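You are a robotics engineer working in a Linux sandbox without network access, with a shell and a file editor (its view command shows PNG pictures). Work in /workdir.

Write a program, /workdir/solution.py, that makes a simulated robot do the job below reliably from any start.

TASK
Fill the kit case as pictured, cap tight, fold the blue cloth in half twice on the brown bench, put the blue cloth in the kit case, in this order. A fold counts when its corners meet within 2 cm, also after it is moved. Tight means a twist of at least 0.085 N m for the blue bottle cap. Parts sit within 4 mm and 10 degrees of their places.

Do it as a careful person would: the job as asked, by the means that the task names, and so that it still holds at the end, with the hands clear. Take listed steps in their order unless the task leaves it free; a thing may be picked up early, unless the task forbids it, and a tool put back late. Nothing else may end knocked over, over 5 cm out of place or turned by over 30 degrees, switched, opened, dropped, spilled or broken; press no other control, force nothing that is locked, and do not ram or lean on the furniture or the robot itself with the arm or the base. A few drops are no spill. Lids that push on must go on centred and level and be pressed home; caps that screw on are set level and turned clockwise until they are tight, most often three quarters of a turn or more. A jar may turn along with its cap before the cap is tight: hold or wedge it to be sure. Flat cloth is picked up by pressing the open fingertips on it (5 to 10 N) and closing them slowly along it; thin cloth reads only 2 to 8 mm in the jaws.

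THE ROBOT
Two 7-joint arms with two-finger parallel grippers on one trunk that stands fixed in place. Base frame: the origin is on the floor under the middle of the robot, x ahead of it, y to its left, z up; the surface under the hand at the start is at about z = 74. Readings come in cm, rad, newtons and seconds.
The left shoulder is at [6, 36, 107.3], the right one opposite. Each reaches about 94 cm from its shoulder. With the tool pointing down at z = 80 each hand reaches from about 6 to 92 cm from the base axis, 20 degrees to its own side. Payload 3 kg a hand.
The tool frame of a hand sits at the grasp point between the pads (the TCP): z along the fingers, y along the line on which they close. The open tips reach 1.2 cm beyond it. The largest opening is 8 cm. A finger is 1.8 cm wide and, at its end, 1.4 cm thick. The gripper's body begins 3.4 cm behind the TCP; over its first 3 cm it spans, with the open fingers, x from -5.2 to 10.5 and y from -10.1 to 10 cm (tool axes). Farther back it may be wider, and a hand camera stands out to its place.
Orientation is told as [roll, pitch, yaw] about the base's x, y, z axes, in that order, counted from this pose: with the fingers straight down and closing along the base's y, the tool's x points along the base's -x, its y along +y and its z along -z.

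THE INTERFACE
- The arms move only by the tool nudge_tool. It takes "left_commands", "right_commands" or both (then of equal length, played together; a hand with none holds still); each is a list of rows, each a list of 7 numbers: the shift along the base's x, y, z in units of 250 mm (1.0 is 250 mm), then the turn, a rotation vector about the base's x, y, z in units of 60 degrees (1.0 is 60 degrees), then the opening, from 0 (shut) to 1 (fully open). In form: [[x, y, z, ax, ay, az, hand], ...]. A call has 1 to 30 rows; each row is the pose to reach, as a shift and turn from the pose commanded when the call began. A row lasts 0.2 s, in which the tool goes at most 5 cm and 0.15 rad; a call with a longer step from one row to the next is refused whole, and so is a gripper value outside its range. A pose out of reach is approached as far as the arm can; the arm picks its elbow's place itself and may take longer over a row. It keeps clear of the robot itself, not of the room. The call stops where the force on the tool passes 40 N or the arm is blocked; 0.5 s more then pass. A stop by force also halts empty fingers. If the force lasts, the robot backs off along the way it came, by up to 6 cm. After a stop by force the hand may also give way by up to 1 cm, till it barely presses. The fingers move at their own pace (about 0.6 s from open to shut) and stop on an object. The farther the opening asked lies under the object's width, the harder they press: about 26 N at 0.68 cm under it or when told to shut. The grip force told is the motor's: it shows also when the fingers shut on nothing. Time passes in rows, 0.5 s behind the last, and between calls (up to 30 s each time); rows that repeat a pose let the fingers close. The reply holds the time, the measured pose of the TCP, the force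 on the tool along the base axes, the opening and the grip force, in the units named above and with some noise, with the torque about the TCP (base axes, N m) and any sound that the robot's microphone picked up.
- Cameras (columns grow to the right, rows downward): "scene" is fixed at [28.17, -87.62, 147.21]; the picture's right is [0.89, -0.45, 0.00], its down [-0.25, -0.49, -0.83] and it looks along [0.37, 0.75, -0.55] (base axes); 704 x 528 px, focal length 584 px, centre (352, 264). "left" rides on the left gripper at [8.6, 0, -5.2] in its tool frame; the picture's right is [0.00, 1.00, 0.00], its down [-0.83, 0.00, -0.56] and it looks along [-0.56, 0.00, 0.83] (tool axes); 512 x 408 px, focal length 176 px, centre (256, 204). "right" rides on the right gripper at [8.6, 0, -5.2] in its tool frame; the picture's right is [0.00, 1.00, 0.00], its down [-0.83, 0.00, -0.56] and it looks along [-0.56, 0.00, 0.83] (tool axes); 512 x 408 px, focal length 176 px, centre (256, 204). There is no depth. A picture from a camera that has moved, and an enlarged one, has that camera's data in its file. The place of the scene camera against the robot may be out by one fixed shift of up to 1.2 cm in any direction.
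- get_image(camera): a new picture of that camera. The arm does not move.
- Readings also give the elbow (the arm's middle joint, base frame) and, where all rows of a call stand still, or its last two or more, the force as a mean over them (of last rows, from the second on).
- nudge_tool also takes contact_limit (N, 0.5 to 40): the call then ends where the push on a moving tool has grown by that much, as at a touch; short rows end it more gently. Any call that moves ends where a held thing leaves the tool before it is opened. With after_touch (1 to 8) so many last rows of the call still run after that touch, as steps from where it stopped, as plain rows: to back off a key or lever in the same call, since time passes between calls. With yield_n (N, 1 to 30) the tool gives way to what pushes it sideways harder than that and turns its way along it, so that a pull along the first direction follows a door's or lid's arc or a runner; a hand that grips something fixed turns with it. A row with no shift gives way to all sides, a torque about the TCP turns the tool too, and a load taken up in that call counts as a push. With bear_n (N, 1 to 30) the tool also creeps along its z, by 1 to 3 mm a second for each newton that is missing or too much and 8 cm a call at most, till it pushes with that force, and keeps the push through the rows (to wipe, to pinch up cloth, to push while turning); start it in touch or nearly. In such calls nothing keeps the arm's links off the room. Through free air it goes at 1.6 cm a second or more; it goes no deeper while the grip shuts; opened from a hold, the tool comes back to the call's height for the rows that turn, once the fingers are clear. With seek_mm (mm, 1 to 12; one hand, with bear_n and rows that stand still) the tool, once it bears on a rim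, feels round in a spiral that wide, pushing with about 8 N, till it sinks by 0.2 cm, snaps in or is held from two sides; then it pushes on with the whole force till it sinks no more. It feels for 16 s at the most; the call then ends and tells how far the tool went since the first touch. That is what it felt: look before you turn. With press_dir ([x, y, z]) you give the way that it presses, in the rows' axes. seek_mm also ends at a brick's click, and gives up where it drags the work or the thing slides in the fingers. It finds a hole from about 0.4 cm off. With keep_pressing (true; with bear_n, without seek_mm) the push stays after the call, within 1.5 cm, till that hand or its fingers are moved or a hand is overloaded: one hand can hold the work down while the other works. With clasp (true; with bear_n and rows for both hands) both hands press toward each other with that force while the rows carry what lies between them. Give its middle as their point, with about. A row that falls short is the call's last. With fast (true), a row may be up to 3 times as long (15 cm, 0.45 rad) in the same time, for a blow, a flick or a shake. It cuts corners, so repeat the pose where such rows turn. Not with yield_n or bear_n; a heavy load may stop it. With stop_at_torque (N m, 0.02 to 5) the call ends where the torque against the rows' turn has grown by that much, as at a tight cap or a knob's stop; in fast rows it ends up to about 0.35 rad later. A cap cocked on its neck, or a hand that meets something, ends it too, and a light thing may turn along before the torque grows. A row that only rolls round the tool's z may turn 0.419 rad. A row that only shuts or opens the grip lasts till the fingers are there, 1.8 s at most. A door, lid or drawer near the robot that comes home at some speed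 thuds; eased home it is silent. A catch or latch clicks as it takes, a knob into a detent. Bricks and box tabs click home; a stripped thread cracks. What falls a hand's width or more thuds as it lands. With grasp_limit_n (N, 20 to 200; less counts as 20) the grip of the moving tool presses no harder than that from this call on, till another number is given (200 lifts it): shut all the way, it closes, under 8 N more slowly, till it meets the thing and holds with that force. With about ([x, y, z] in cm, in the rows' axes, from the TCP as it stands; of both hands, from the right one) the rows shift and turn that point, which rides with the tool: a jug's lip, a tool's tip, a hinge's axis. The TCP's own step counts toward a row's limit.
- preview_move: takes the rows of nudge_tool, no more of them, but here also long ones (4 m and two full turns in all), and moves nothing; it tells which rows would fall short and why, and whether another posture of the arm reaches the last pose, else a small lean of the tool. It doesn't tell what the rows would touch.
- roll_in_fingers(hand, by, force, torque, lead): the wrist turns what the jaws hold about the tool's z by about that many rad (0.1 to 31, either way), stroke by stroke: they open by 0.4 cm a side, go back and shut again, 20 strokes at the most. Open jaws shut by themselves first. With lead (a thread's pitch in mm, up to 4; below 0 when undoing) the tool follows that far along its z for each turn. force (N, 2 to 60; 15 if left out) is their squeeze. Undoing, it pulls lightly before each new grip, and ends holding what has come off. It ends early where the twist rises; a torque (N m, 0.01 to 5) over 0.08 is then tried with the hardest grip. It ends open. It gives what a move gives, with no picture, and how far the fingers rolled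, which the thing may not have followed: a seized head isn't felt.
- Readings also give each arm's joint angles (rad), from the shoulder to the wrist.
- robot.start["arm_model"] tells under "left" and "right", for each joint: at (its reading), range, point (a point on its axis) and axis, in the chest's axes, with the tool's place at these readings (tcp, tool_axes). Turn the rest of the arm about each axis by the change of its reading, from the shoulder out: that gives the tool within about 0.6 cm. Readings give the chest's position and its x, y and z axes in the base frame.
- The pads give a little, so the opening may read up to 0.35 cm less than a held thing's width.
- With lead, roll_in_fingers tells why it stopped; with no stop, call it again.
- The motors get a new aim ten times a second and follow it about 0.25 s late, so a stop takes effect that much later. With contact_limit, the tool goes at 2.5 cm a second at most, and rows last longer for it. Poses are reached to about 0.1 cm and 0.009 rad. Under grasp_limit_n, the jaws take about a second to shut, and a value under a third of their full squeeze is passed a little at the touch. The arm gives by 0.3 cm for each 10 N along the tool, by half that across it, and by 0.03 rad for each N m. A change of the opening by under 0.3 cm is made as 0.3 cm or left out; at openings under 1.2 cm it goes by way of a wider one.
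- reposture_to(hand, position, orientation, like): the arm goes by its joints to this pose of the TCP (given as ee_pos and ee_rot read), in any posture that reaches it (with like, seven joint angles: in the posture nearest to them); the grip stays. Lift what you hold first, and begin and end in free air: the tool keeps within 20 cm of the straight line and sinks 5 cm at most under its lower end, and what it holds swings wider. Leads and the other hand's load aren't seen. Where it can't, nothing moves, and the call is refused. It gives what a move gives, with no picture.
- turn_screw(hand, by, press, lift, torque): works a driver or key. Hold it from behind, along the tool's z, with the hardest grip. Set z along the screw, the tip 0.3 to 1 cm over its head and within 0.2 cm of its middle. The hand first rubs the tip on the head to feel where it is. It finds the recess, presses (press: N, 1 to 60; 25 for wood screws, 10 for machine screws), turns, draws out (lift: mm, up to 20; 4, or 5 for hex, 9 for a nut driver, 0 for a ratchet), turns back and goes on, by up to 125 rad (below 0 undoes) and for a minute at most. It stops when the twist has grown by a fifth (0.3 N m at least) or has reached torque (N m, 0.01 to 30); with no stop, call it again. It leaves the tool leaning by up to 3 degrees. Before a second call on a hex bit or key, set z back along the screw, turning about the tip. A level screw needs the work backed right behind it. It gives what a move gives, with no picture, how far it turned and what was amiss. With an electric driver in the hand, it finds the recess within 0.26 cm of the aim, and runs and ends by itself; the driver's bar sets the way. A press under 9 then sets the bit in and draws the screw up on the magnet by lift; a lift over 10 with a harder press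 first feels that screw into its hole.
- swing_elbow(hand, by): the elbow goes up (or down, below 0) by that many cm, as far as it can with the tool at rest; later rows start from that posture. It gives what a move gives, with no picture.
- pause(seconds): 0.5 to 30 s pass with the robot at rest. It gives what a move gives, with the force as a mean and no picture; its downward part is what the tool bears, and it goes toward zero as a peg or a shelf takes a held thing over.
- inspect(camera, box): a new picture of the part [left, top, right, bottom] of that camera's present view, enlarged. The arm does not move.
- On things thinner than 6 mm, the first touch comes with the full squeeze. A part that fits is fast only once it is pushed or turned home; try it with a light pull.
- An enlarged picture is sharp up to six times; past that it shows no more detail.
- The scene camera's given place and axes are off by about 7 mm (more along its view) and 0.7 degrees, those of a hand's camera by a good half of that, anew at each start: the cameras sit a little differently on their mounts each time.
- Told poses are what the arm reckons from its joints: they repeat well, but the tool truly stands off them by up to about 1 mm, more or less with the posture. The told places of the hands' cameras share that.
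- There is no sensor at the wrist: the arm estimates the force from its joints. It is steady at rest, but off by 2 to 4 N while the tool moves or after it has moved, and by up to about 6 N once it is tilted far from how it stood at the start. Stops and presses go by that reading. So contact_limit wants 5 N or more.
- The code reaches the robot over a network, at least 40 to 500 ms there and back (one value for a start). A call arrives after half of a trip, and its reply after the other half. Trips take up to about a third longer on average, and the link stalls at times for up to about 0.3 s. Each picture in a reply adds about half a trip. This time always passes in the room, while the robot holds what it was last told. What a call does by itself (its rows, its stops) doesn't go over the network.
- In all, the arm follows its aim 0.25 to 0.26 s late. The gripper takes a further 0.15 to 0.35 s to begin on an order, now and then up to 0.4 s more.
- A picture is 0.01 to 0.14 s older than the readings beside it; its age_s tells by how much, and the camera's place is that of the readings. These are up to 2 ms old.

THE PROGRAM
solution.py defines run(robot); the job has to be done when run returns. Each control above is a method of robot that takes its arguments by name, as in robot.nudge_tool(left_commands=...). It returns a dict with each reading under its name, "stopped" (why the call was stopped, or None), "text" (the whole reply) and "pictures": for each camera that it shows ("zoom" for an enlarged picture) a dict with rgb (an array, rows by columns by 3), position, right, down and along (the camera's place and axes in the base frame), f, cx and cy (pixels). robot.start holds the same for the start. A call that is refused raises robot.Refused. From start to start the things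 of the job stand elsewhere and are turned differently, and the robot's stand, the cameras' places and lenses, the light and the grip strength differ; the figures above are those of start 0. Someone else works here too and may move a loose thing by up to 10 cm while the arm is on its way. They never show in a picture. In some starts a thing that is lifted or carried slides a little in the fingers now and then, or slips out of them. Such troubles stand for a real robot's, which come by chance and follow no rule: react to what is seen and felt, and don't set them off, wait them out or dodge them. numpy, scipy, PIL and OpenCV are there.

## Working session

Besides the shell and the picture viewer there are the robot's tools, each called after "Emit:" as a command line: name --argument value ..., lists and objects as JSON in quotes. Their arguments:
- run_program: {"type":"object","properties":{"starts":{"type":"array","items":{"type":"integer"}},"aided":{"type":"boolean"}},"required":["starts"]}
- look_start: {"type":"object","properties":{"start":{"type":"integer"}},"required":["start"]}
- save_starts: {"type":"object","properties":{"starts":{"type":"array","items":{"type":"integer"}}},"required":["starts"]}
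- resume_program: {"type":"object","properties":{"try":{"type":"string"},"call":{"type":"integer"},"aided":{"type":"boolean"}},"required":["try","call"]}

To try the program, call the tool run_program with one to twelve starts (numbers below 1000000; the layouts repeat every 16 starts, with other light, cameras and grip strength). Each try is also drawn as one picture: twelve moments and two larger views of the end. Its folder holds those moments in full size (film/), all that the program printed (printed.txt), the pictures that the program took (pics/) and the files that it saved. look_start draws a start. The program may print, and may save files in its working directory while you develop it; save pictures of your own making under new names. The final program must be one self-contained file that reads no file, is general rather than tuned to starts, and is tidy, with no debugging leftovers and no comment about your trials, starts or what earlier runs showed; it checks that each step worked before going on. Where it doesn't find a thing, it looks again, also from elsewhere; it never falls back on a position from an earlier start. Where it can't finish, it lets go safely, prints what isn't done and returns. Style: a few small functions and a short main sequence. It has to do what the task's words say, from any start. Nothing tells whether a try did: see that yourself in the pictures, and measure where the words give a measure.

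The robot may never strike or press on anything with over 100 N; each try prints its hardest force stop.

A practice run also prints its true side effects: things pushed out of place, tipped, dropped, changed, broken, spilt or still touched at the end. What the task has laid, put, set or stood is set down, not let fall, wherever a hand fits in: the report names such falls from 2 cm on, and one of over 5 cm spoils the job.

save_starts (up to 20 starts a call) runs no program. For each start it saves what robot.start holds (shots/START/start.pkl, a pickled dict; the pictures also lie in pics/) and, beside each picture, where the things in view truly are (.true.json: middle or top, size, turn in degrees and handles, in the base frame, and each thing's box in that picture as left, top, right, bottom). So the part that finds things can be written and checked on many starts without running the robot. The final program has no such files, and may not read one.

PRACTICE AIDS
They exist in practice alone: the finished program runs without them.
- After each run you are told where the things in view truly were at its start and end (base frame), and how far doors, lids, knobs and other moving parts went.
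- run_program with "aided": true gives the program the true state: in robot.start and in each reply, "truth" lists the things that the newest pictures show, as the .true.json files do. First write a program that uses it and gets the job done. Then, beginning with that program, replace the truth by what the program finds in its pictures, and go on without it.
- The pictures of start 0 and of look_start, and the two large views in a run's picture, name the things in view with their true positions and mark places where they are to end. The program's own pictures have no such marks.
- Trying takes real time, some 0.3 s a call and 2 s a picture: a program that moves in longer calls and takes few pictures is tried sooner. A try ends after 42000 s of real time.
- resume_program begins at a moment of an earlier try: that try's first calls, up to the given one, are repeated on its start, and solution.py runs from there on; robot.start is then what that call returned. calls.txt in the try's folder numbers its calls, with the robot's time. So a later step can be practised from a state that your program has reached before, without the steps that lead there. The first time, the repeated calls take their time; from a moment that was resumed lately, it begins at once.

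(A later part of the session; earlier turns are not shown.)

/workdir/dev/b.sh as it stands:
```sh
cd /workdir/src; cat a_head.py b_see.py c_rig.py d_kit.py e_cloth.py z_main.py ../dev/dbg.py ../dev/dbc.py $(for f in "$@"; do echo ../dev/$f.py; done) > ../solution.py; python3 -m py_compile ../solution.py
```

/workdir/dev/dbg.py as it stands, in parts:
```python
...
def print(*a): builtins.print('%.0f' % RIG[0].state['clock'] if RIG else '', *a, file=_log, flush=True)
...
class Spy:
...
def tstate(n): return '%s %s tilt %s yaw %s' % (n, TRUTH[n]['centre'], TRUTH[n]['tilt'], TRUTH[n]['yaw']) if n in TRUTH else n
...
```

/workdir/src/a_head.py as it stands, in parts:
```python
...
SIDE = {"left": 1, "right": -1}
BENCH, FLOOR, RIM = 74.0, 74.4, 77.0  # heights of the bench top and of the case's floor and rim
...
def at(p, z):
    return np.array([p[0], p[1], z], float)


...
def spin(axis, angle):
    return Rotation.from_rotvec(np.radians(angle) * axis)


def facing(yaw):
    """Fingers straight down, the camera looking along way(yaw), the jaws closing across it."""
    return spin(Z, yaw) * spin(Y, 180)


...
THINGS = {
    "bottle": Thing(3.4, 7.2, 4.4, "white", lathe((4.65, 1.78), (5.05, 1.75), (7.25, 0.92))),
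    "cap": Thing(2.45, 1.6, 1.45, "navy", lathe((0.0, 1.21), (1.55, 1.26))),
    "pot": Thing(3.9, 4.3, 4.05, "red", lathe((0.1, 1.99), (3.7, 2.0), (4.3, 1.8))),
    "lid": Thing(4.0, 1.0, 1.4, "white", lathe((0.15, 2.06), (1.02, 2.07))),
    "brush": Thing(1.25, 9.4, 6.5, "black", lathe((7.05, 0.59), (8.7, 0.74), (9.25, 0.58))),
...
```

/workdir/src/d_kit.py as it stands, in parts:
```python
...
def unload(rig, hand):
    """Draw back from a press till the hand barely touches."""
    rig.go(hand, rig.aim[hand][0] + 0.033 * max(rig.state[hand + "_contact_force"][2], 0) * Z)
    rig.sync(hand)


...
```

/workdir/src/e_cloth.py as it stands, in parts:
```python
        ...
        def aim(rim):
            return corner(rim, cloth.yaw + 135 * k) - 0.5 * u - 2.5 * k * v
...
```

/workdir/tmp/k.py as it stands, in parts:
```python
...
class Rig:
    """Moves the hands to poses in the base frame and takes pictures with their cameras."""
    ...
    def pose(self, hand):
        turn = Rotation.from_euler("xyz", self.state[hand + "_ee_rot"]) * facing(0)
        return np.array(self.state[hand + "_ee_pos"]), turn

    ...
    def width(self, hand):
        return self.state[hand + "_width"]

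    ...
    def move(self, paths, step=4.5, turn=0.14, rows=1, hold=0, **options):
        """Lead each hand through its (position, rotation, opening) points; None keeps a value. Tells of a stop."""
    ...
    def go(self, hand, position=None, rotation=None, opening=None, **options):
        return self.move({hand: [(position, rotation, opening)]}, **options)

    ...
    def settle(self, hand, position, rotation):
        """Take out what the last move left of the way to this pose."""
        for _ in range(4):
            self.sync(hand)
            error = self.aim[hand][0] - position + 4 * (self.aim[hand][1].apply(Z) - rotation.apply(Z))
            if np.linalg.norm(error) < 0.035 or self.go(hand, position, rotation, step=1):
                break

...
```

```bash
cd /workdir && cat src/e_cloth.py
```

```text
# ---------------------------------------------------------------- the cloth

CLOTH, BUNDLE, COMPARTMENT = 30.3, (15.8, 15.8), 20.7  # sides of the spread cloth, the folded one and its place in the case
# span: the jaws' opening; sweep: how far the outer finger travels; depth: how deep they press;
# height: where the edge lies; thickest: the most that a clean pinch reads.
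Pinch = namedtuple("Pinch", "span sweep depth height thickest")
SINGLE, DOUBLE, FOURFOLD = Pinch(4.5, 0, 0.2, 0.1, 0.3), Pinch(5, 5, 0.12, 0.3, 0.7), Pinch(8, 8, 0.35, 0.8, 0.85)


def area(rim):
    return cv2.contourArea(np.float32(rim[:, :2]))


def cloth_rim(bench, view, height):
    """Points along the cloth's outline in this view, taken to lie at this height over the bench."""
    mask = cv2.morphologyEx(np.uint8(view.masks["blue"] & (view.warm < -0.25)), cv2.MORPH_OPEN, np.ones((3, 3)))
    contours = cv2.findContours(mask, cv2.RETR_EXTERNAL, cv2.CHAIN_APPROX_NONE)[0]
    rims = [view.point(contour[:, 0] + 0.5, BENCH + height) for contour in contours]
    rims = [rim for rim in rims if area(rim) > 20 and rim[:, 0].mean() > bench.foam.place[0] - 30]
    if not rims:
        raise Slipped("the cloth is not in sight")
    return max(rims, key=area)


def corner(rim, angle):
    """Where the outermost edges meet at the corner that points along way(angle)."""
    depth = rim @ way(angle)
    near = rim[depth > depth.max() - 3]
    return at(sum(way(a) * (near @ way(a)).max() for a in (angle - 45, angle + 45)), BENCH)


def edge(rim, near, inward):
    """Where a finger that comes along this line first meets the cloth."""
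    met = rim[abs((rim - near) @ np.cross(Z, inward)) < 1.3]
    if not len(met):
        raise Slipped("the cloth is not where it was")
    return near + inward * ((met - near) @ inward).min()


Patch = namedtuple("Patch", "middle yaw rim view")


def survey_cloth(bench, near, size, height):
    """Look straight down on the cloth, which should be of about this size; gives the rectangle around it."""
    rig, z = bench.rig, 82 + 0.8 * max(size)
    rig.choose("right")
    for shift in (0 * X, 0 * X, 0 * X, 12 * Y, 10 * X, -12 * Y, 0 * X):
        rig.travel("right", within_reach("right", at(near + shift + (14 - (z - BENCH) / 2) * X, z)), 0, 8)
        with suppress(Slipped):
            view = rig.look("right")
            rim = cloth_rim(bench, view, height)
            middle, _, angle = cv2.minAreaRect(np.float32(rim[:, :2]))
            yaw, moved, near = (angle + 45) % 90 - 45, gap(middle, near + shift), at(middle, BENCH)
            sides = np.array([np.ptp(rim @ way(yaw + a)) for a in (0, 90)])
            if moved < 2.5 and abs(sides - size).max() < 3.5:
                return Patch(near, yaw, rim, view)
    raise Failed("the cloth does not lie as it should")


def tips(point, height, rotation, opening=0):
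    """The waypoint that has the fingertips at this height over the point."""
    return at(point, BENCH + height) - TIP * rotation.apply(Z), rotation, opening


def touch(rig, hand, point, rotation, opening, aside=0):
    """Set the fingertips down lightly on the cloth at this point, coming in from aside; gives the tool's height."""
    rig.move({hand: [(point + aside + height * Z, rotation, opening) for height in (7.5, 6.5)]})
    rig.move({hand: [(point + shift, None, None) for shift in (aside + 2.9 * Z, 2.3 * Z, 2 * Z)]}, contact_limit=10)
    rig.go(hand, point + 0.7 * Z, step=0.1, contact_limit=5)
    if rig.pose(hand)[0][2] > point[2] + 2.2 or gap(rig.pose(hand)[0], point) > 0.7:
        raise Slipped("the fingers cannot get at the cloth")
    return rig.pose(hand)[0][2]


def pat(rig, hand, point):
    """Press a kink in the cloth flat."""
    rig.move({hand: [tips(point, height, facing(0), 1.5) for height in (7, 5, 4, 3, 2, 1.5)]})
    rig.go(hand, *tips(point, 0.35, facing(0), 1.5), step=0.2, hold=2, contact_limit=8)


def pinch(rig, hand, outside, inward, rotation, style):
    """Gather the edge between a finger that stands outside it and one that presses on the cloth; gives where they meet."""
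    meeting, opening = outside + style.sweep * inward, style.span
    z = touch(rig, hand, outside + style.span / 2 * inward, rotation, style.span)
    for ease in np.arange(0, 0.2, 0.025):
        closing = [(at(meeting + w * (0.5 - style.sweep / style.span) * inward, z - style.depth + ease), rotation, w)
                   for w in np.linspace(opening, 0, 2 + int(2 * opening))]
        if not rig.move({hand: closing}, hold=3, contact_limit=min(14 + 40 * style.depth, 25)):
            break
        opening = rig.width(hand)
    rig.go(hand, at(meeting, z + 0.3), rotation, 0, hold=2)
    return meeting


def unjam(rig, hand):
    """Let a kink that holds the jaws apart spring up, and shut them a little higher."""
    rig.go(hand, opening=rig.width(hand) + 0.5)
    rig.go(hand, rig.aim[hand][0] + 0.35 * Z)
    rig.go(hand, opening=0)


def unroll(rig, hand, pin, outward, rotation):
    """Let go of a pinched edge and brush it out flat."""
    rig.go(hand, *tips(pin + 2.25 * outward, 1.5, rotation, 4), rows=4, hold=2)
    rig.move({hand: [tips(pin + beyond * outward, height, rotation, 4) for beyond, height in ((4.25, 1.2), (4.25, 4), (0, 11))]}, step=1.2)


def catch(bench, hand, near, aim, inward, rotation, style):
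    """Look closely at the cloth and pinch it where aim(rim) says; gives the pinched point."""
    rig = bench.rig
    for _ in range(4):
        rig.travel(hand, within_reach(hand, at(near + 2 * inward, 86)), bearing(rotation.apply(-X)), style.span)
        outside = aim(cloth_rim(bench, rig.look(hand, near, 9), style.height))
        if gap(outside, near) > 3.5:
            raise Slipped("the cloth is not where it was")
        pin = pinch(rig, hand, outside, inward, rotation, style)
        if style != SINGLE and rig.width(hand) > style.thickest:
            unjam(rig, hand)
        if 0.1 < rig.width(hand) <= style.thickest:
            return pin
        rig.go(hand, *tips(pin - 0.5 * inward, 1.3, pitch(inward, -12) * rotation), rows=4)
        unroll(rig, hand, pin - 0.5 * inward, -inward, rotation)
    raise Slipped("the fingers do not catch the cloth")


def keep_cloth(rig, *hands):
    if min(map(rig.width, hands)) < 0.08:
        raise Slipped("the cloth is not in the fingers")


def find_flat_cloth(bench):
    """Find the spread cloth, and slide it away from the robot while a near corner is out of reach or at the bench's edge."""
    rig, near, front = bench.rig, bench.foam.place + (-8, 30, 0), bench.foam.place[0] - 28.5
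    for _ in range(5):
        cloth = survey_cloth(bench, near, (CLOTH, CLOTH), 0.1)
        ends = {hand: corner(cloth.rim, cloth.yaw + 135 * k) for hand, k in SIDE.items()}
        if all(gap(end, shoulder(hand)) > 29 and end[0] > front for hand, end in ends.items()):
            return cloth
        near, point = cloth.middle + 5 * X, cloth.middle + 11 * way(cloth.yaw)
        rig.travel("right", at(point, HOVER), cloth.yaw)
        rig.go("right", at(point + 5 * X, touch(rig, "right", point, facing(cloth.yaw), 8) - 0.1), step=0.5, contact_limit=20)
    raise Failed("the cloth is out of reach")


def lead(rig, half, points, opening=0, **options):
    """Lead both hands, this far to either side, through (middle, height, yaw, lean) points."""
    rig.move({hand: [tips(middle + k * half * way(yaw + 90), height, pitch(way(yaw), lean) * facing(yaw - 90 * k), opening)
                     for middle, height, yaw, lean in points] for hand, k in SIDE.items()}, **options)
    if not opening:
        keep_cloth(rig, *SIDE)


def lay_edge(rig, half, place, yaw):
    """Draw the held edge toward the robot, down to this place, and let it unroll."""
    def stages(*points):
        return [(place + ahead * way(yaw), height, yaw, lean) for ahead, height, lean in points]

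    lead(rig, half, stages((6, 5, 15), (3, 2.8, 23), (0, 2.2, 23)), step=1.5, hold=2)
    lead(rig, half, stages((0, 2.2, 23)), 5, hold=4)
    lead(rig, half, stages((0, 1.7, 10), (-2.75, 1, 0), (-2.75, 5, 0), (-1, 14, 0)), 5, step=1.5)


def lay_lower_half(bench, half, start, yaw):
    """Let the held cloth hang free and lay its lower half down; gives that half's corners, or spreads the cloth out again."""
    rig, drop = bench.rig, CLOTH - 3
    foot = at((max(bench.foam.place[0] - 22, 30), bench.foam.place[1] + 30.5), BENCH)
    aims = [foot + k * CLOTH / 2 * Y for k in SIDE.values()]

    def stages(*points):
        return [(foot + ahead * X, height, 0, lean) for ahead, height, lean in points]

    lead(rig, half, [(start, 15, yaw, 0), (start, drop + 3, yaw, 0), *stages((-3, drop + 3, 0))], step=2.5, hold=6)
    lead(rig, half, stages((0, drop, 0), (9, drop - 4, 0), (22, drop - 17, 0), (14, 8, 10)), step=2)
    with suppress(Slipped):
        ends = [corner(cloth_rim(bench, rig.look(hand, aim, 9), 0.1), 135 * SIDE[hand]) for hand, aim in zip(SIDE, aims)]
        if gap(*ends) > CLOTH - 0.6 and max(map(gap, ends, aims)) < 4.5:
            return ends
    lead(rig, half, stages((10, 15, 0), (10, drop + 3, 0), (24, drop + 3, 0)), step=2.5, hold=6)
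    lead(rig, half, stages((24, drop + 1, 0), (16, drop - 4, 0), (4, 8, 10)), step=2)
    lay_edge(rig, half, foot - 3 * X, 0)
    raise Slipped("the cloth does not lie flat")


def fold_toward_robot(bench):
    """Lift the cloth by its near corners, lay its lower half down and draw the upper half back over it."""
    rig, cloth = bench.rig, find_flat_cloth(bench)
    u, v, pins = way(cloth.yaw), way(cloth.yaw + 90), []
    for hand, k in reversed(SIDE.items()):
        def aim(rim):
            return corner(rim, cloth.yaw + 135 * k) - 0.5 * u - 2.5 * k * v
        pins.append(catch(bench, hand, aim(cloth.rim), aim, u, pitch(u, -0.4) * facing(cloth.yaw - 90 * k), SINGLE))
    half = gap(*pins) / 2
    lead(rig, half, [(sum(pins) / 2, 3, cloth.yaw, 0)], step=2.5)
    ends = lay_lower_half(bench, half, sum(pins) / 2 + 8 * u, cloth.yaw)
    yaw = bearing(ends[0] - ends[1]) - 94
    lay_edge(rig, half, sum(ends) / 2 + 3.8 * way(yaw) + 0.4 * way(yaw + 90), yaw)
    return sum(ends) / 2 + CLOTH / 4 * way(yaw)


def near_corners(bench, cloth):
    """The two corners toward the robot, left one first, each seen from straight above."""
    ends = []
    for angle in (cloth.yaw + 135, cloth.yaw - 135):
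        rough = corner(cloth.rim, angle)
        bench.rig.travel("left", at(rough + LENS[0] * way(cloth.yaw), 86), cloth.yaw, 8)
        ends.append(corner(cloth_rim(bench, bench.rig.look("left", rough - 3 * way(angle), 9), 0.3), angle))
    return ends


def turn_over(rig, pin, hinge, v):
    """Swing the pinched edge up over the hinge, draw it taut along v as it comes down, and let it unroll."""
    rotation, radius = facing(bearing(v) - 90), gap(pin, hinge) - 0.5
    end = hinge + (radius + 0.7) * v + 0.15 * np.cross(Z, v)

    def stage(point, height, lean):
        return tips(point, height, pitch(v, lean) * rotation)

    rig.move({"left": [stage(hinge - radius * way(angle)[0] * v, 0.45 + radius * way(angle)[1], lean)
                       for angle, lean in ((15, -10), (30, -25), (50, -35), (70, -35), (90, -30))]}, step=1.5)
    keep_cloth(rig, "left")
    rig.move({"left": [stage(end - short * v, height, lean) for short, height, lean in
                       ((9, 9.5, -15), (6.5, 8, 0), (4, 5.5, 10), (2, 3.5, 15), (0.5, 2.5, 15), (0, 1.3, 12))]}, step=1.5)
    unroll(rig, "left", end, v, rotation)


def fold_leftward(bench, middle):
    """Take both layers at the right end and turn them over onto the left end."""
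    rig, cloth = bench.rig, survey_cloth(bench, middle, (CLOTH / 2, CLOTH), 0.3)
    rig.choose("left")
    ends = near_corners(bench, cloth)
    v = unit(ends[0] - ends[1])
    u = np.cross(v, Z)
    hinge, near = sum(ends) / 2 + 8 * u, ends[1] + 8 * u
    pin = catch(bench, "left", near, lambda rim: edge(rim, near, v) - 0.6 * v, v, pitch(v, -1.5) * facing(bearing(u)), DOUBLE)
    turn_over(rig, pin, hinge, v)
    bundle = survey_cloth(bench, hinge + CLOTH / 4 * v, BUNDLE, 0.5)
    pat(rig, "right", corner(bundle.rim, bundle.yaw + 135) - 2.8 * way(bundle.yaw + 135))
    return bundle.middle


def shortfall(bundle):
    """How far the top layer's loose edge lies short of the layers under it, as told by its shadow."""
    tip, backs = at(corner(bundle.rim, bundle.yaw + 135), bundle.rim[0, 2]), np.arange(3, -0.5, -0.04)
    lines = tip + np.outer(np.arange(1.6, 3.2, 0.04), way(bundle.yaw))[:, None] - np.outer(backs, way(bundle.yaw + 90))
    shade = cv2.blur(np.log(bundle.view.sample(bundle.view.light, lines)), (3, 9))
    return np.median(((abs(shade[:, 5:] - shade[:, :-5]) > 0.06) * backs[5:]).max(1))


def even_out(bench, home):
    """Spread the fingers on the stowed bundle till its top layer covers the others; gives the bundle."""
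    rig, bundle = bench.rig, survey_cloth(bench, home, BUNDLE, 0.9)
    for nearer in (4, 3.2):
        if shortfall(bundle) < 0.7:
            break
        u, v, spread = way(bundle.yaw), way(bundle.yaw + 90), min(shortfall(bundle) + 0.5, 2.2)
        with suppress(Slipped):
            point = edge(bundle.rim, at(bundle.middle - nearer * u, FLOOR), v) + 4.2 * v
            point += max((home - point) @ v - 4.6, 0) * v
            z = touch(rig, "right", point, pitch(v, 0.8) * facing(bundle.yaw), 4, aside=-1.5 * v)
            rig.go("right", at(point + spread / 2 * v, z + 0.06), opening=4 + spread, rows=8, hold=3)
        bundle = survey_cloth(bench, home, BUNDLE, 0.9)
    return bundle


def stow(bench, middle):
    """Take the bundle at its last crease, trail its loose edges over the rim and lay it on the case's floor."""
    bench.measure_case()
    rig, yaw, bundle = bench.rig, bench.foam.yaw, survey_cloth(bench, middle, BUNDLE, 0.5)
    u, v, taken = way(bundle.yaw), way(bundle.yaw + 90), facing(bundle.yaw)
    near = corner(bundle.rim, bundle.yaw + 135) + 5.6 * u - CLOTH / 2 * v
    pin = catch(bench, "right", near, lambda rim: edge(rim, near, v) - 1.85 * v, v, pitch(v, -0.5) * taken, FOURFOLD)
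    home, trail = bench.foam.place - 13.35 * way(yaw), way(yaw + 90)
    end = home + spin(Z, yaw - bundle.yaw).apply(pin - bundle.middle) - 1.4 * trail

    def over(behind, height, lean, opening=0):
        return tips(end + behind * trail, height, pitch(trail, lean) * facing(yaw), opening)

    rig.move({"right": [tips(pin, 3, taken), tips(pin + 0.5 * v, 8, taken), over(16.5, 8, 0)]}, step=1.5)
    keep_cloth(rig, "right")
    rig.move({"right": [over(9, 8.2, 0), over(4.5, 7, 0), over(1, 3, 12), over(0, 2.4, 12)]}, step=1.2)
    rig.go("right", *over(-3, 2.4, 12, 7), rows=4, hold=2)
    rig.go("right", *over(-3, 12, 0, 7), step=1.5)
    if box_gap(even_out(bench, home).rim, home, yaw, *[COMPARTMENT / 2] * 3).max() > 1:
        raise Failed("the cloth hangs over the case's rim")
```

```bash
cd /workdir && ls runs/204_start399; sed -n 95,130p runs/204_start399/calls.txt | cut -c1-260; cat dev/dbg.py dev/kit.py; grep -n "force" runs/204_start*/calls.txt | cut -c1-220 | head -30
```

```text
calls.txt
film
film.png
pics
printed.txt
solution.py
95 183.0 s nudge_tool
96 185.3 s nudge_tool
97 190.9 s nudge_tool
98 191.9 s nudge_tool
99 193.2 s nudge_tool
100 199.2 s nudge_tool
101 200.2 s nudge_tool
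102 201.1 s nudge_tool
103 202.1 s nudge_tool
104 203.1 s nudge_tool
105 204.7 s nudge_tool
106 211.5 s nudge_tool
107 212.5 s nudge_tool
108 214.3 s nudge_tool
109 220.3 s nudge_tool
110 221.3 s nudge_tool
111 222.3 s nudge_tool
112 223.3 s nudge_tool
113 224.3 s nudge_tool
114 225.7 s nudge_tool
115 232.5 s nudge_tool
116 233.9 s nudge_tool
117 234.9 s nudge_tool
118 236.5 s nudge_tool
119 242.7 s nudge_tool
120 243.7 s nudge_tool
121 245.1 s nudge_tool
122 246.6 s nudge_tool
123 247.9 s nudge_tool
124 249.1 s nudge_tool
125 250.1 s nudge_tool
126 252.1 s nudge_tool
127 253.8 s nudge_tool
128 258.6 s nudge_tool
129 261.1 s reposture_to
130 264.3 s nudge_tool


import os, builtins, functools
_log = open('log.txt', 'w'); TRUTH = {}; RIG = []
import re; VAR = int((re.findall(r'start(\d+)', os.getcwd()) or [0])[-1])//16
np.set_printoptions(precision=2, suppress=True, linewidth=200)
def print(*a): builtins.print('%.0f' % RIG[0].state['clock'] if RIG else '', *a, file=_log, flush=True)
def _note(r):
    for t in r.get('truth') or []:
        if 'centre' in t and t['name'] != 'brush block': TRUTH[t['name'].split()[-1]] = t
class Spy:
    def __init__(s, robot): s.r = robot; s.start = robot.start; s.Refused = robot.Refused; s.n = 0; _note(robot.start)
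    def __getattr__(s, name):
        def call(**kw):
            r = getattr(s.r, name)(**kw); _note(r); s.n += 1
            st = r.get('stopped') or ''
            if st and 'as much as was asked' not in st and 'torque grew' not in st: print('STOP #%d' % s.n, st[:130])
            for l in r['text'].split('\n'):
                if l.startswith('heard') or 'out of reach' in l or 'seek_mm' in kw and ('felt' in l or 'sank' in l or 'seek' in l): print('  #%d' % s.n, l[:170])
            return r
        return call
_init = Rig.__init__
def _i(s, robot): _init(s, Spy(robot)); RIG.append(s)
Rig.__init__ = _i
def wrap(owner, name, after=None, before=None):
    f = getattr(owner, name) if owner else globals()[name]
    def g(*a, **k):
        if before: before(*a)
        r = f(*a, **k)
        if after: after(r, *a)
        return r
    setattr(owner, name, g) if owner else globals().__setitem__(name, g)
def terr(n, p): return (p[:2]-TRUTH[n]['centre'][:2]) if n in TRUTH else p[:2]
def tstate(n): return '%s %s tilt %s yaw %s' % (n, TRUTH[n]['centre'], TRUTH[n]['tilt'], TRUTH[n]['yaw']) if n in TRUTH else n
HELD = {}
wrap(Rig, 'calibrate', lambda r, s, h, *a: r or print('CAL FAILED', h))
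wrap(Bench, 'search', lambda r, s, n: TRUTH and np.abs(terr(n, r)).max() > 1 and print('search #%d' % s.rig.robot.n, n, terr(n, r)))
wrap(Bench, 'locate', lambda r, s, h, n: print('locate #%d' % s.rig.robot.n, h, n, *(('NONE', tstate(n)) if r is None else (terr(n, r[0].place), int(r[1]), 'LYING %.0f' % r[0].yaw if r[0].lying else ''))))
def _hold(r, rig, h, n, foot):
    p, R = rig.pose(h); d = R.inv().apply(r[1]) - foot
    if r[2] is None or abs(r[2]) > 3.5 or abs(d).max() > 0.25: print('  HOLD #%d' % rig.robot.n, n, d, r[2], *(('true', R.inv().apply(TRUTH[n]['centre']-p)+THINGS[n].height/2*Z-foot, TRUTH[n]['tilt']) if TRUTH else ()))
wrap(None, 'check_hold', _hold)
LOWS = []; SEEN = []
wrap(None, 'lower', lambda r, *a: LOWS.append(r))
wrap(None, 'see_seat', lambda r, v, e, p: SEEN.append('%s %.2f' % ((r[0]-p)[:2], r[1])))
wrap(None, 'seat', lambda r, b, n, *a: print('  seat' if r and len(LOWS) < 4 else '  SEAT', n, r, len(LOWS), np.array(LOWS[-3:]), SEEN[-1]), lambda *a: LOWS.clear())
wrap(None, 'tight', lambda r, rig: r or print('  tight', r, rig.pose('right')[0]))
wrap(Bench, 'shows_packed', lambda r, s, n: r or print('  NOT PACKED', tstate(n)))
def _j(r, s, h):
    j = np.array(s.state[h + '_joint angles'])
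    if max(abs(j[2]), abs(j[4])) > 0.7 and not np.allclose(HELD.get(h, 0), j, atol=.25): print('  JOINTS #%d' % s.robot.n, h, j); HELD[h] = j


def run(robot):
    rig = Rig(robot)
    try:
        bench = look_around(rig); print('mount', rig.mount['right'].round(3).tolist(), 'grey', rig.grey['right'].round(2).tolist())
        fill_case(bench); print('KIT DONE')
    except (Failed, robot.Refused) as e: print('FAILED', e)
    rig.withdraw()
```

```bash
cd /workdir && cat runs/204_start399/printed.txt | cut -c1-400; for f in runs/*/log.txt; do grep -H "STOP.*force" $f | cut -c1-170; done | awk -F: '{print}' | grep -E "[0-9]{2,3}(\.[0-9])? N" | sed -E 's/.*runs\/([0-9]+_start[0-9]+)\/log.txt:/\1 /' | tail -60; cat runs/212_start399/solution.py | tail -40
```

```text
The job is done.
046_start14 128 STOP #92 stopped in row 11 (left hand): the force on the tool passed its limit at 49 N (the readings are from after the stop); the commande
046_start14 136 STOP #97 stopped in row 12 (left hand): the force on the tool passed its limit at 47 N (the readings are from after the stop); the commande
046_start14 144 STOP #103 stopped in row 9 (left hand): the force on the tool passed its limit at 58 N (the readings are from after the stop); the commanded
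046_start14 152 STOP #109 stopped in row 10 (left hand): the force on the tool passed its limit at 73 N (the readings are from after the stop); the commande
046_start14 232 STOP #163 stopped in row 12 (left hand): the force on the tool passed its limit at 75 N (the readings are from after the stop); the commande
046_start14 252 STOP #176 stopped in row 9 (left hand): the force on the tool passed its limit at 55 N (the readings are from after the stop); the commanded
046_start14 258 STOP #180 stopped in row 10 (left hand): the force on the tool passed its limit at 47 N (the readings are from after the stop); the commande
046_start14 267 STOP #186 stopped in row 8 (left hand): the force on the tool passed its limit at 59 N (the readings are from after the stop); the commanded
050_start5 134 STOP #68 stopped in row 13 (left hand): the force on the tool passed its limit at 40 N (the readings are from after the stop); the commande
051_start19 267 STOP #126 stopped in row 2 (right hand): the force on the tool passed its limit at 43 N (the readings are from after the stop); the commande
051_start3 692 STOP #381 stopped in row 3 (left hand): the force on the tool passed its limit at 40 N (the readings are from after the stop); the commanded
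051_start6 462 STOP #227 stopped in row 5 (left hand): the force on the tool passed its limit at 40 N (the readings are from after the stop); the commanded
064_start229 378 STOP #204 stopped in row 15 (right hand): the force on the tool passed its limit at 68 N (the readings are from after the stop); the command
064_start229 385 STOP #206 stopped in row 2 (right hand): the force on the tool passed its limit at 47 N (the readings are from after the stop); the commande
064_start229 386 STOP #208 stopped in row 4 (right hand): the force on the tool passed its limit at 50 N (the readings are from after the stop); the commande
064_start238 790 STOP #446 stopped in row 2 (left hand): the force on the tool passed its limit at 54 N (the readings are from after the stop); the commanded
068_start242 153 STOP #77 stopped in row 13 (left hand): the force on the tool passed its limit at 70 N (the readings are from after the stop); the commande
068_start246 193 STOP #93 stopped in row 13 (left hand): the force on the tool passed its limit at 48 N (the readings are from after the stop); the commande
071_start258 208 STOP #114 stopped in row 11 (right hand): the force on the tool passed its limit at 40 N (the readings are from after the stop); the command
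071_start262 318 STOP #172 stopped in row 3 (left hand): the force on the tool passed its limit at 40 N (the readings are from after the stop); the commanded
082_start21 158 STOP #79 stopped in row 13 (left hand): the force on the tool passed its limit at 51 N (the readings are from after the stop); the commande
092_start19 221 STOP #96 stopped in row 9 (right hand): the force on the tool passed its limit at 40 N (the readings are from after the stop); the commande
097_start22 182 STOP #80 stopped in row 14 (left hand): the force on the tool passed its limit at 101 N (the readings are from after the stop); the command
123_start37 192 STOP #83 stopped in row 13 (left hand): the force on the tool passed its limit at 56 N (the readings are from after the stop); the commande
123_start53 216 STOP #90 stopped in row 2 (left hand): the force on the tool passed its limit at 40 N (the readings are from after the stop); the commanded
132_start48 192 STOP #87 stopped in row 2 (left hand): the force on the tool passed its limit at 44 N (the readings are from after the stop) (hand on the o
132_start51 231 STOP #97 stopped in row 3 (left hand): the force on the tool passed its limit at 44 N (the readings are from after the stop) (hand on the o
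132_start60 182 STOP #88 stopped in row 2 (left hand): the force on the tool passed its limit at 40 N (the readings are from after the stop) (hand on the o
132_start61 212 STOP #86 stopped in row 3 (left hand): the force on the tool passed its limit at 56 N (the readings are from after the stop) (hand on the o
132_start61 218 STOP #90 stopped in row 2 (left hand): the force on the tool passed its limit at 47 N (the readings are from after the stop); the commanded
144_start67 195 STOP #96 stopped in row 9 (right hand): the force on the tool passed its limit at 40 N (the readings are from after the stop); the commande
152_start28 118 STOP #62 stopped in row 3 (right hand): the force on the tool passed its limit at 49 N (the readings are from after the stop); the commande
153_start21 170 STOP #88 stopped in row 13 (left hand): the force on the tool passed its limit at 40 N (the readings are from after the stop); the commande
166_start0 94 STOP #50 stopped in row 3 (left hand): the force on the tool passed its limit at 55 N (the readings are from after the stop); the commanded
166_start0 96 STOP #51 stopped in row 4 (left hand): the force on the tool passed its limit at 49 N (the readings are from after the stop); the commanded
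166_start0 137 STOP #77 stopped in row 1 (left hand): the force on the tool passed its limit at 52 N (the readings are from after the stop); the commanded
166_start0 138 STOP #78 stopped in row 5 (left hand): the force on the tool passed its limit at 54 N (the readings are from after the stop); the commanded
166_start10 138 STOP #67 stopped in row 2 (left hand): the force on the tool passed its limit at 86 N (the readings are from after the stop); the commanded
166_start10 140 STOP #68 stopped in row 7 (left hand): the force on the tool passed its limit at 50 N (the readings are from after the stop); the commanded
166_start10 162 STOP #80 stopped in row 5 (left hand): the force on the tool passed its limit at 76 N (the readings are from after the stop); the commanded
166_start16 225 STOP #115 stopped in row 1 (right hand): the force on the tool passed its limit at 51 N (the readings are from after the stop); the commande
166_start16 244 STOP #127 stopped in row 2 (left hand): the force on the tool passed its limit at 60 N (the readings are from after the stop); the commanded
166_start16 372 STOP #186 stopped in row 1 (right hand): the force on the tool passed its limit at 48 N (the readings are from after the stop); the commande
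166_start16 388 STOP #196 stopped in row 1 (left hand): the force on the tool passed its limit at 40 N (the readings are from after the stop); the commanded
166_start26 102 STOP #48 stopped in row 3 (right hand): the force on the tool passed its limit at 43 N (the readings are from after the stop); the commande
166_start26 219 STOP #93 stopped in row 4 (left hand): the force on the tool passed its limit at 77 N (the readings are from after the stop); the commanded
166_start26 300 STOP #125 stopped in row 4 (left hand): the force on the tool passed its limit at 71 N (the readings are from after the stop); the commanded
166_start26 301 STOP #126 stopped in row 3 (left hand): the force on the tool passed its limit at 43 N (the readings are from after the stop); the commanded
166_start26 303 STOP #127 stopped in row 4 (left hand): the force on the tool passed its limit at 59 N (the readings are from after the stop); the commanded
166_start26 391 STOP #161 stopped in row 2 (left hand): the force on the tool passed its limit at 55 N (the readings are from after the stop); the commanded
166_start26 476 STOP #194 stopped in row 3 (left hand): the force on the tool passed its limit at 87 N (the readings are from after the stop); the commanded
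167_start29 221 STOP #102 stopped in row 2 (right hand): the force on the tool passed its limit at 40 N (the readings are from after the stop); the commande
175_start4 99 STOP #52 stopped in row 2 (left hand): the force on the tool passed its limit at 55 N (the readings are from after the stop); the commanded
183_start2 164 STOP #75 stopped in row 13 (left hand): the force on the tool passed its limit at 52 N (the readings are from after the stop); the commande
183_start3 503 STOP #255 stopped in row 8 (left hand): the force on the tool passed its limit at 92 N (the readings are from after the stop); the commanded
183_start6 187 STOP #79 stopped in row 12 (left hand): the force on the tool passed its limit at 40 N (the readings are from after the stop); the commande
193_start350 200 STOP #105 stopped in row 21 (right hand): the force on the tool passed its limit at 40 N (the readings are from after the stop); the command
194_start353 230 STOP #139 stopped in row 2 (right hand): the force on the tool passed its limit at 47 N (the readings are from after the stop); the commande
194_start357 300 STOP #138 stopped in row 7 (right hand): the force on the tool passed its limit at 40 N (the readings are from after the stop); the commande
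194_start358 504 STOP #252 stopped in row 5 (left hand): the force on the tool passed its limit at 53 N (the readings are from after the stop); the commanded
def run(robot):
    def show(r): print(" | ".join(l.replace("right_", "")[:110] for l in r["text"].splitlines() if not l.startswith("left") and any(k in l for k in ("ee_", "joint ang", "stop", "contact", "width", "finger_f", "heard", "reach"))))
    show(robot.start)
    show(robot.nudge_tool(right_commands=[[0, 0, 0, 0, 0, 0, 0]]))
    show(robot.nudge_tool(right_commands=[[0, 0, 0, 0, 0, 0, 0]] * 4, bear_n=20))
    show(robot.nudge_tool(right_commands=[[0, 0, 0, 0, 0, 0, 0]] * 4, bear_n=20))
    robot.inspect(camera="right", box=[176, 140, 336, 268]); robot.get_image(camera="scene")
```

```bash
cd /workdir && for r in 205 206 207 208 209 210 211 212; do echo "== $r"; head -2 runs/${r}_start399/calls.txt; cat runs/${r}_start399/printed.txt | cut -c1-520 | head -4; done
```

```text
== 205
1 3.1 s nudge_tool
2 5.9 s nudge_tool
left_ee_pos: [43.97, 59.05, 99.97]
left_ee_rot: [0.0, -0.003, -0.002]
left_contact_force: [0.7, -0.3, -1.5]
left_joint angles: [-0.562, -0.215, 0.016, 2.51, 0.007, 0.843, -0.553]
== 206
1 3.1 s nudge_tool
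2 5.9 s nudge_tool
left_ee_pos: [43.97, 59.06, 99.97]
left_ee_rot: [0.0, -0.003, -0.002]
left_contact_force: [-0.1, -1.6, -0.4]
left_joint angles: [-0.562, -0.215, 0.016, 2.51, 0.007, 0.843, -0.553]
== 207
1 3.1 s nudge_tool
2 5.9 s nudge_tool

== 208
1 3.1 s nudge_tool
2 5.9 s nudge_tool

== 209
1 3.1 s nudge_tool
2 5.9 s nudge_tool
left_ee_pos: [44.05, 58.94, 100.0]
left_ee_rot: [0.002, 0.005, 0.0]
left_contact_force: [0.3, -1.4, -1.4]
left_joint angles: [-0.216, -0.223, -0.323, 2.505, -0.099, 0.853, -0.468]
== 210
1 3.1 s nudge_tool
2 5.9 s nudge_tool
left_ee_pos: [44.05, 58.94, 100.0]
left_ee_rot: [0.002, 0.005, -0.002]
left_contact_force: [-0.6, -1.6, -1.5]
left_joint angles: [-0.216, -0.223, -0.323, 2.505, -0.099, 0.853, -0.468]
== 211
1 3.1 s nudge_tool
2 5.9 s nudge_tool
ee_pos: [49.35, -25.58, 81.58] | contact_force: [0.1, -0.8, -2.2] | moment: [0.01, 0.22, -0.03] | width: 2.41 | finger_force: 32.8 | joint angles: [-0.585, 0.346, 0.719, 2.538, -0.593, 0.405, -1.785]
ee_pos: [49.61, -25.48, 81.55] | contact_force: [-0.6, 1.0, 20.0] | moment: [-0.27, 0.09, 0.03] | width: 2.41 | finger_force: 33.3 | joint angles: [-0.485, 0.326, 0.632, 2.538, -0.531, 0.384, -1.422]
== 212
1 3.1 s nudge_tool
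2 5.9 s nudge_tool
ee_pos: [49.36, -25.56, 81.61] | ee_rot: [-0.002, -0.003, 2.445] | contact_force: [0.2, -0.5, -2.7] | width: 4.0 | finger_force: 0.1 | joint angles: [-0.586, 0.346, 0.719, 2.538, -0.593, 0.403, -1.785]
ee_pos: [49.36, -25.58, 81.6] | ee_rot: [-0.002, -0.003, 2.445] | contact_force: [0.1, -0.8, -2.2] | width: 2.41 | finger_force: 33.4 | joint angles: [-0.585, 0.346, 0.719, 2.538, -0.593, 0.405, -1.785]
ee_pos: [49.48, -25.55, 81.56] | ee_rot: [-0.002, 0.0, 2.446] | contact_force: [-3.4, -1.9, 20.3] | width: 2.41 | finger_force: 32.1 | joint angles: [-0.578, 0.349, 0.71, 2.532, -0.602, 0.403, -1.778]
ee_pos: [49.52, -25.54, 81.56] | ee_rot: [-0.002, 0.002, 2.446] | contact_force: [-2.8, -2.2, 18.4] | width: 2.41 | finger_force: 33.1 | joint angles: [-0.576, 0.351, 0.71, 2.532, -0.604, 0.403, -1.777]
```

```bash
cd /workdir && cat > dev/q1.py <<'EOF'


def run(robot):
    rig = Rig.__new__(Rig); rig.robot = Spy(robot); rig.state = robot.start; RIG.append(rig); rig.sounds = ""
    rig.aim = {hand: (*rig.pose(hand), rig.width(hand)) for hand in SIDE}
    def show(tag): s = rig.state; print(tag, np.array(s['right_ee_pos']), int(rig.yaw('right')), np.array(s['right_contact_force']), np.array(s['right_moment']), s['right_width'])
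    for xy in ((49.36, -25.56), (49.65, -25.5)):
        rig.move({"right": [(None, facing(yaw), 4) for yaw in (35, 140)]}, turn=0.145)
        rig.settle("right", at(xy, 81.6), facing(140))
        rig.go("right", opening=0); show('grip')
        rig.go("right", at(xy, 81.6 - 0.55), step=0.14); show('press')
        for yaw in range(110, -71, -30):
            rig.go("right", None, facing(yaw), turn=0.145); show('turn')
        for _ in range(2):
            st = rig.go("right", None, spin(Z, -6) * rig.aim["right"][1], rows=3, stop_at_torque=0.13); show('tight ' + st[:60])
        unload(rig, "right"); show('unload')
        rig.go("right", opening=4); show('open')
EOF
sh dev/b.sh q1
```

```text
(no output)
```

Emit:
resume_program --try "204_start399" --call 120

```text
start 399: the program ran to its end; ended at 301 s after 34 calls; force stops 0; side effects: none; picture: runs/213_start399/film.png
truly, at the start (base frame, cm): silver dip bottle middle [58.3, 35.1, 77.6], turned 6.0 degrees; red polish pot middle [40.8, 33.1, 76.1], turned 111.0 degrees; round brush middle [58.0, 19.9, 79.2], turned 88.0 degrees; blue bottle cap middle [33.4, 16.9, 74.8], turned -130.0 degrees; white pot lid middle [25.6, 20.6, 74.5], turned 136.0 degrees; blue cloth middle [41.8, -2.0, 74.0], its own corners [[24.9, 12.4, 74.1], [27.4, -17.7, 74.1], [57.7, -15.8, 74.1], [55.2, 14.3, 74.1]], 100% lying open; brown bench top [54.0, -2.0, 74.0], turned -90.0 degrees; kit case top [36.0, -32.0, 74.4], turned -90.0 degrees; care kit leaflet middle [73.2, -14.8, 87.3], turned -95.0 degrees; brush block middle [58.0, 19.9, 75.2], turned -92.0 degrees; kit case middle [39.0, -32.0, 75.5], turned -90.0 degrees
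truly, at the end (base frame, cm): silver dip bottle middle [49.6, -25.4, 78.0], turned -125.0 degrees; red polish pot middle [40.8, 33.1, 76.1], turned 111.0 degrees; round brush middle [58.0, 19.9, 79.2], turned 88.0 degrees; blue bottle cap middle [49.6, -25.4, 81.0], turned -94.0 degrees; white pot lid middle [25.6, 20.6, 74.5], turned 136.0 degrees; blue cloth middle [41.8, -2.0, 74.0], its own corners [[24.9, 12.4, 74.1], [27.4, -17.7, 74.1], [57.7, -15.8, 74.1], [55.2, 14.3, 74.1]], 100% lying open; brown bench top [54.0, -2.0, 74.0], turned -90.0 degrees; kit case top [36.1, -31.9, 74.4], turned -90.0 degrees; kit case middle [39.1, -32.0, 75.5], turned -90.0 degrees; care kit leaflet middle [73.2, -14.8, 87.3], turned -95.0 degrees
```

```bash
cd /workdir && cat runs/213_start399/log.txt
```

```text
255 grip [ 49.37 -25.55  81.59] 140 [ 0.2  0.3 -0.8] [-0.14 -0.02  0.21] 2.41
257 press [ 49.45 -25.49  81.55] 140 [-2.5 -0.8 13.3] [-0.36  0.27  0.19] 2.41
258 turn [ 49.52 -25.55  81.55] 109 [ 1.3 -1.4 10.9] [-0.1   0.25  0.26] 2.41
260 turn [ 49.53 -25.48  81.57] 79 [-0.6 -1.5 11.3] [-0.08  0.06  0.06] 2.41
261 turn [ 49.49 -25.51  81.56] 50 [-1.1  1.  11.3] [-0.11  0.5   0.21] 2.41
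263 turn [ 49.48 -25.46  81.56] 20 [-1.  -0.2 12.2] [-0.08  0.16  0.24] 2.41
265 turn [ 49.46 -25.44  81.55] -9 [ 0.   2.2 10.5] [-0.04  0.24  0.21] 2.41
266 turn [ 49.48 -25.41  81.55] -40 [1.4 1.7 8.8] [-0.03  0.11  0.19] 2.41
268 turn [ 49.55 -25.46  81.54] -70 [1.9 1.5 9.2] [-0.16  0.21  0.19] 2.41
270 tight  [ 49.54 -25.47  81.54] -76 [2.4 0.7 9.3] [-0.22  0.12  0.07] 2.41
271 tight stopped in row 3 (right hand): the torque grew by the amount [ 49.51 -25.49  81.55] -78 [ 0.1  0.4 -1.8] [-0.15  0.02  0.22] 2.41
272 unload [ 49.52 -25.49  81.55] -78 [-0.4  0.2 -1.4] [-0.15  0.07  0.22] 2.41
273 open [ 49.52 -25.49  81.55] -78 [ 0.   0.3 -1.9] [-0.16  0.05  0.29] 4.03
283 grip [ 49.64 -25.48  81.59] 140 [-0.8 -0.7 -2.4] [-0.21 -0.06 -0.01] 2.41
285 press [ 49.7  -25.52  81.53] 140 [-2.9 -2.5 12.7] [-0.16  0.22  0.  ] 2.41
286 turn [ 49.68 -25.54  81.52] 109 [-2.4 -4.2 12.4] [-0.35  0.25  0.  ] 2.41
288 turn [ 49.63 -25.56  81.55] 79 [-5.5 -2.1 12.3] [-0.16  0.25  0.13] 2.41
289 turn [ 49.56 -25.48  81.54] 50 [-6.5 -0.3 12.9] [-0.09  0.4   0.21] 2.41
291 turn [ 49.59 -25.43  81.54] 20 [-5.4 -0.7 12.1] [0.08 0.25 0.22] 2.41
293 turn [ 49.62 -25.39  81.54] -9 [-5.6 -0.5 13.4] [-0.14  0.21  0.38] 2.41
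294 turn [ 49.62 -25.37  81.52] -40 [-4.2  0.8 10.8] [-0.18  0.01  0.12] 2.41
296 turn [ 49.66 -25.33  81.51] -70 [-4.2  0.7 11.8] [-0.14  0.24  0.19] 2.41
297 tight stopped in row 2 (right hand): the torque grew by the amount [ 49.65 -25.29  81.54] -70 [-0.2 -1.  -1.7] [0.09 0.19 0.07] 2.41
298 tight stopped in row 3 (right hand): the torque grew by the amount [ 49.64 -25.33  81.55] -74 [ 0.2 -0.2 -1.8] [-0.14  0.2   0.05] 2.41
299 unload [ 49.64 -25.33  81.54] -74 [ 0.3 -0.4 -1.8] [-0.15  0.19  0.05] 2.41
301 open [ 49.64 -25.33  81.54] -74 [ 0.4 -0.1 -1.8] [-0.14  0.2   0.04] 4.03
```

```bash
cd /workdir && cat > dev/q1.py <<'EOF'


def bear(rig, force):
    rig.go("right", rig.aim["right"][0] - 0.035 * (force - rig.state["right_contact_force"][2]) * Z, step=0.15)


def run(robot):
    rig = Rig.__new__(Rig); rig.robot = Spy(robot); rig.state = robot.start; RIG.append(rig); rig.sounds = ""
    rig.aim = {hand: (*rig.pose(hand), 0 if hand == 'right' else 8) for hand in SIDE}
    def show(tag, truth=False):
        s = rig.state
        if truth: rig.robot.get_image(camera='scene')
        print(tag, np.array(s['right_ee_pos']), int(rig.yaw('right')), np.array(s['right_contact_force']), np.array(s['right_moment']), s['right_width'], *((tstate('cap'), tstate('bottle')) if truth else ()))
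    def tests(force, n, torque=0.13):
        out = []
        for _ in range(n):
            bear(rig, force)
            st = rig.go("right", None, spin(Z, -6) * rig.aim["right"][1], rows=3, stop_at_torque=torque); out.append(st[15:16] or '-')
        show('tests %s %s %s' % (force, torque, ''.join(out)), True)
    show('start', True)
    start = at(rig.pose("right")[0], FLOOR + THINGS["bottle"].height + 0.4)
    tests(20, 8)
    for stroke in range(3):
        if stroke:
            rig.move({"right": [(None, facing(yaw), 4) for yaw in (35, 140)]}, turn=0.145)
            rig.settle("right", start - min(0.15 * stroke, 0.4) * Z, facing(140))
            rig.go("right", opening=0)
        bear(rig, 20); show('press')
        for yaw in (90, 35, -20, -70)[not stroke:]:
            rig.go("right", None, facing(yaw), turn=0.145); show('turn', True)
        unload(rig, "right")
        rig.go("right", opening=4)
    rig.move({"right": [(None, facing(yaw), 4) for yaw in (35, 140)]}, turn=0.145)
    rig.settle("right", start - 0.3 * Z, facing(140))
    rig.go("right", opening=0)
    tests(20, 8); tests(10, 6); tests(-2, 6); tests(26, 6); tests(20, 6, 0.2)
EOF
sh dev/b.sh q1
```

```text
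(no output)
```

Emit:
resume_program --try "204_start399" --call 96 --aided true

```text
start 399: the program ran to its end; ended at 378 s after 136 calls; force stops 0; side effects: kit cap is still touched; picture: runs/214_start399/film.png
truly, at the start (base frame, cm): silver dip bottle middle [58.3, 35.1, 77.6], turned 6.0 degrees; red polish pot middle [40.8, 33.1, 76.1], turned 111.0 degrees; round brush middle [58.0, 19.9, 79.2], turned 88.0 degrees; blue bottle cap middle [33.4, 16.9, 74.8], turned -130.0 degrees; white pot lid middle [25.6, 20.6, 74.5], turned 136.0 degrees; blue cloth middle [41.8, -2.0, 74.0], its own corners [[24.9, 12.4, 74.1], [27.4, -17.7, 74.1], [57.7, -15.8, 74.1], [55.2, 14.3, 74.1]], 100% lying open; brown bench top [54.0, -2.0, 74.0], turned -90.0 degrees; kit case top [36.0, -32.0, 74.4], turned -90.0 degrees; care kit leaflet middle [73.2, -14.8, 87.3], turned -95.0 degrees; brush block middle [58.0, 19.9, 75.2], turned -92.0 degrees; kit case middle [39.0, -32.0, 75.5], turned -90.0 degrees
truly, at the end (base frame, cm): silver dip bottle middle [50.0, -25.2, 78.0], turned -107.0 degrees; red polish pot middle [40.8, 33.1, 76.1], turned 111.0 degrees; round brush middle [58.0, 19.9, 79.2], turned 88.0 degrees; blue bottle cap middle [50.0, -25.2, 81.1], turned -76.0 degrees; white pot lid middle [25.6, 20.6, 74.5], turned 136.0 degrees; blue cloth middle [41.8, -2.0, 74.0], its own corners [[24.9, 12.4, 74.1], [27.4, -17.7, 74.1], [57.7, -15.8, 74.1], [55.2, 14.3, 74.1]], 100% lying open; brown bench top [54.0, -2.0, 74.0], turned -90.0 degrees; kit case top [36.4, -31.7, 74.4], turned -91.0 degrees; kit case middle [39.4, -31.7, 75.5], turned -91.0 degrees; care kit leaflet middle [73.2, -14.8, 87.3], turned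 -95.0 degrees
```

```bash
cd /workdir && cat runs/214_start399/log.txt | cut -c1-220
```

```text
185 start [ 49.4  -25.55  82.14] 89 [ 0.4  0.2 -0.1] [-0.26  0.26  0.19] 2.44 cap [49.4, -25.6, 81.5] tilt 0 yaw -153.0 bottle [49.4, -25.6, 78.0] tilt 0 yaw -4.0
208 tests 20 0.13 -3-3-3-2 [ 49.69 -25.4   82.01] 56 [-0.3  0.  -0.5] [-0.19  0.13  0.1 ] 2.41 cap [49.7, -25.4, 81.5] tilt 0 yaw 173.0 bottle [49.6, -25.4, 78.0] tilt 0 yaw -1.0
210 press [ 49.7  -25.39  82.02] 56 [-6.9 -2.1 20.5] [-0.18  0.21  0.08] 2.41
212 turn [ 49.73 -25.35  82.01] 35 [-6.1 -2.4 18.4] [-0.11  0.19  0.19] 2.41 cap [49.7, -25.4, 81.5] tilt 0 yaw 152.0 bottle [49.7, -25.4, 78.0] tilt 0 yaw -2.0
214 turn [ 49.75 -25.33  81.94] -20 [-6.2 -2.4 15. ] [0.15 0.14 0.18] 2.41 cap [49.7, -25.4, 81.4] tilt 1 yaw 97.0 bottle [49.7, -25.3, 78.0] tilt 1 yaw -3.0
217 turn [ 49.73 -25.36  81.88] -70 [-5.6 -1.6 13.3] [-0.26  0.15 -0.08] 2.41 cap [49.7, -25.3, 81.4] tilt 0 yaw 47.0 bottle [49.7, -25.3, 78.0] tilt 0 yaw -4.0
233 press [ 49.64 -25.49  81.78] 140 [ 2.1  1.9 17.1] [-0.26  0.33  0.2 ] 2.44
236 turn [ 49.63 -25.5   81.73] 90 [ 2.8  1.1 15.2] [-0.32  0.19  0.25] 2.44 cap [49.6, -25.5, 81.3] tilt 0 yaw -4.0 bottle [49.6, -25.5, 78.0] tilt 0 yaw -5.0
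238 turn [ 49.61 -25.51  81.65] 35 [ 2.   1.3 14.4] [-0.19  0.14  0.11] 2.44 cap [49.6, -25.5, 81.3] tilt 0 yaw -59.0 bottle [49.6, -25.5, 78.0] tilt 0 yaw -5.0
241 turn [ 49.61 -25.52  81.61] -20 [ 1.8  2.3 10.3] [-0.19  0.09  0.13] 2.44 cap [49.6, -25.5, 81.2] tilt 0 yaw -114.0 bottle [49.6, -25.5, 78.0] tilt 0 yaw -5.0
244 turn [ 49.61 -25.55  81.57] -70 [ 1.4  1.8 10. ] [-0.1   0.19 -0.1 ] 2.44 cap [49.6, -25.6, 81.2] tilt 0 yaw -164.0 bottle [49.6, -25.6, 78.0] tilt 0 yaw -6.0
259 press [ 49.41 -25.43  81.65] 140 [-4.4 -2.  20. ] [-0.2  -0.09  0.15] 2.41
262 turn [ 49.53 -25.39  81.59] 90 [ 0.3  0.1 16.2] [-0.02  0.21  0.09] 2.41 cap [49.5, -25.6, 81.1] tilt 0 yaw 145.0 bottle [49.5, -25.6, 78.0] tilt 0 yaw -6.0
264 turn [ 49.61 -25.47  81.53] 35 [ 1.1 -2.  10.4] [-0.15 -0.03  0.11] 2.41 cap [49.5, -25.6, 81.1] tilt 0 yaw 90.0 bottle [49.5, -25.6, 78.0] tilt 0 yaw -6.0
267 turn [ 49.57 -25.52  81.51] -20 [ 0.9 -2.9 11.1] [-0.21  0.11  0.15] 2.41 cap [49.4, -25.5, 81.1] tilt 0 yaw 35.0 bottle [49.4, -25.5, 78.0] tilt 0 yaw -13.0
269 turn [ 49.51 -25.53  81.48] -70 [ 3.6 -3.4  9.8] [-0.17  0.19  0.08] 2.41 cap [49.4, -25.4, 81.0] tilt 0 yaw -15.0 bottle [49.5, -25.4, 78.0] tilt 0 yaw -56.0
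308 tests 20 0.13 22322222 [ 49.78 -25.28  81.6 ] 134 [ 0.5 -2.1  0.5] [0.   0.19 0.12] 2.41 cap [49.7, -25.3, 81.1] tilt 1 yaw -21.0 bottle [49.7, -25.3, 78.0] tilt 1 yaw -52.0
325 tests 10 0.13 323332 [ 49.81 -25.32  81.58] 119 [ 0.9 -0.1 -1. ] [-0.06  0.33  0.05] 2.41 cap [49.8, -25.3, 81.1] tilt 0 yaw -36.0 bottle [49.8, -25.3, 78.0] tilt 0 yaw -67.0
341 tests -2 0.13 3--23- [ 49.78 -25.38  81.66] 90 [ 0.9 -0.7 -1.9] [-0.15  0.1   0.12] 2.41 cap [49.8, -25.4, 81.1] tilt 1 yaw -65.0 bottle [49.7, -25.3, 78.1] tilt 1 yaw -96.0
359 tests 26 0.13 -22222 [ 50.04 -25.17  81.55] 82 [-1.4 -1.   2.7] [-0.23  0.18  0.25] 2.41 cap [50.0, -25.2, 81.1] tilt 1 yaw -71.0 bottle [50.0, -25.2, 78.0] tilt 1 yaw -102.0
377 tests 20 0.2 323322 [ 50.06 -25.15  81.54] 77 [ 0.1 -1.3  1.7] [-0.03  0.21  0.2 ] 2.41 cap [50.0, -25.2, 81.1] tilt 0 yaw -76.0 bottle [50.0, -25.2, 78.0] tilt 0 yaw -107.0
```

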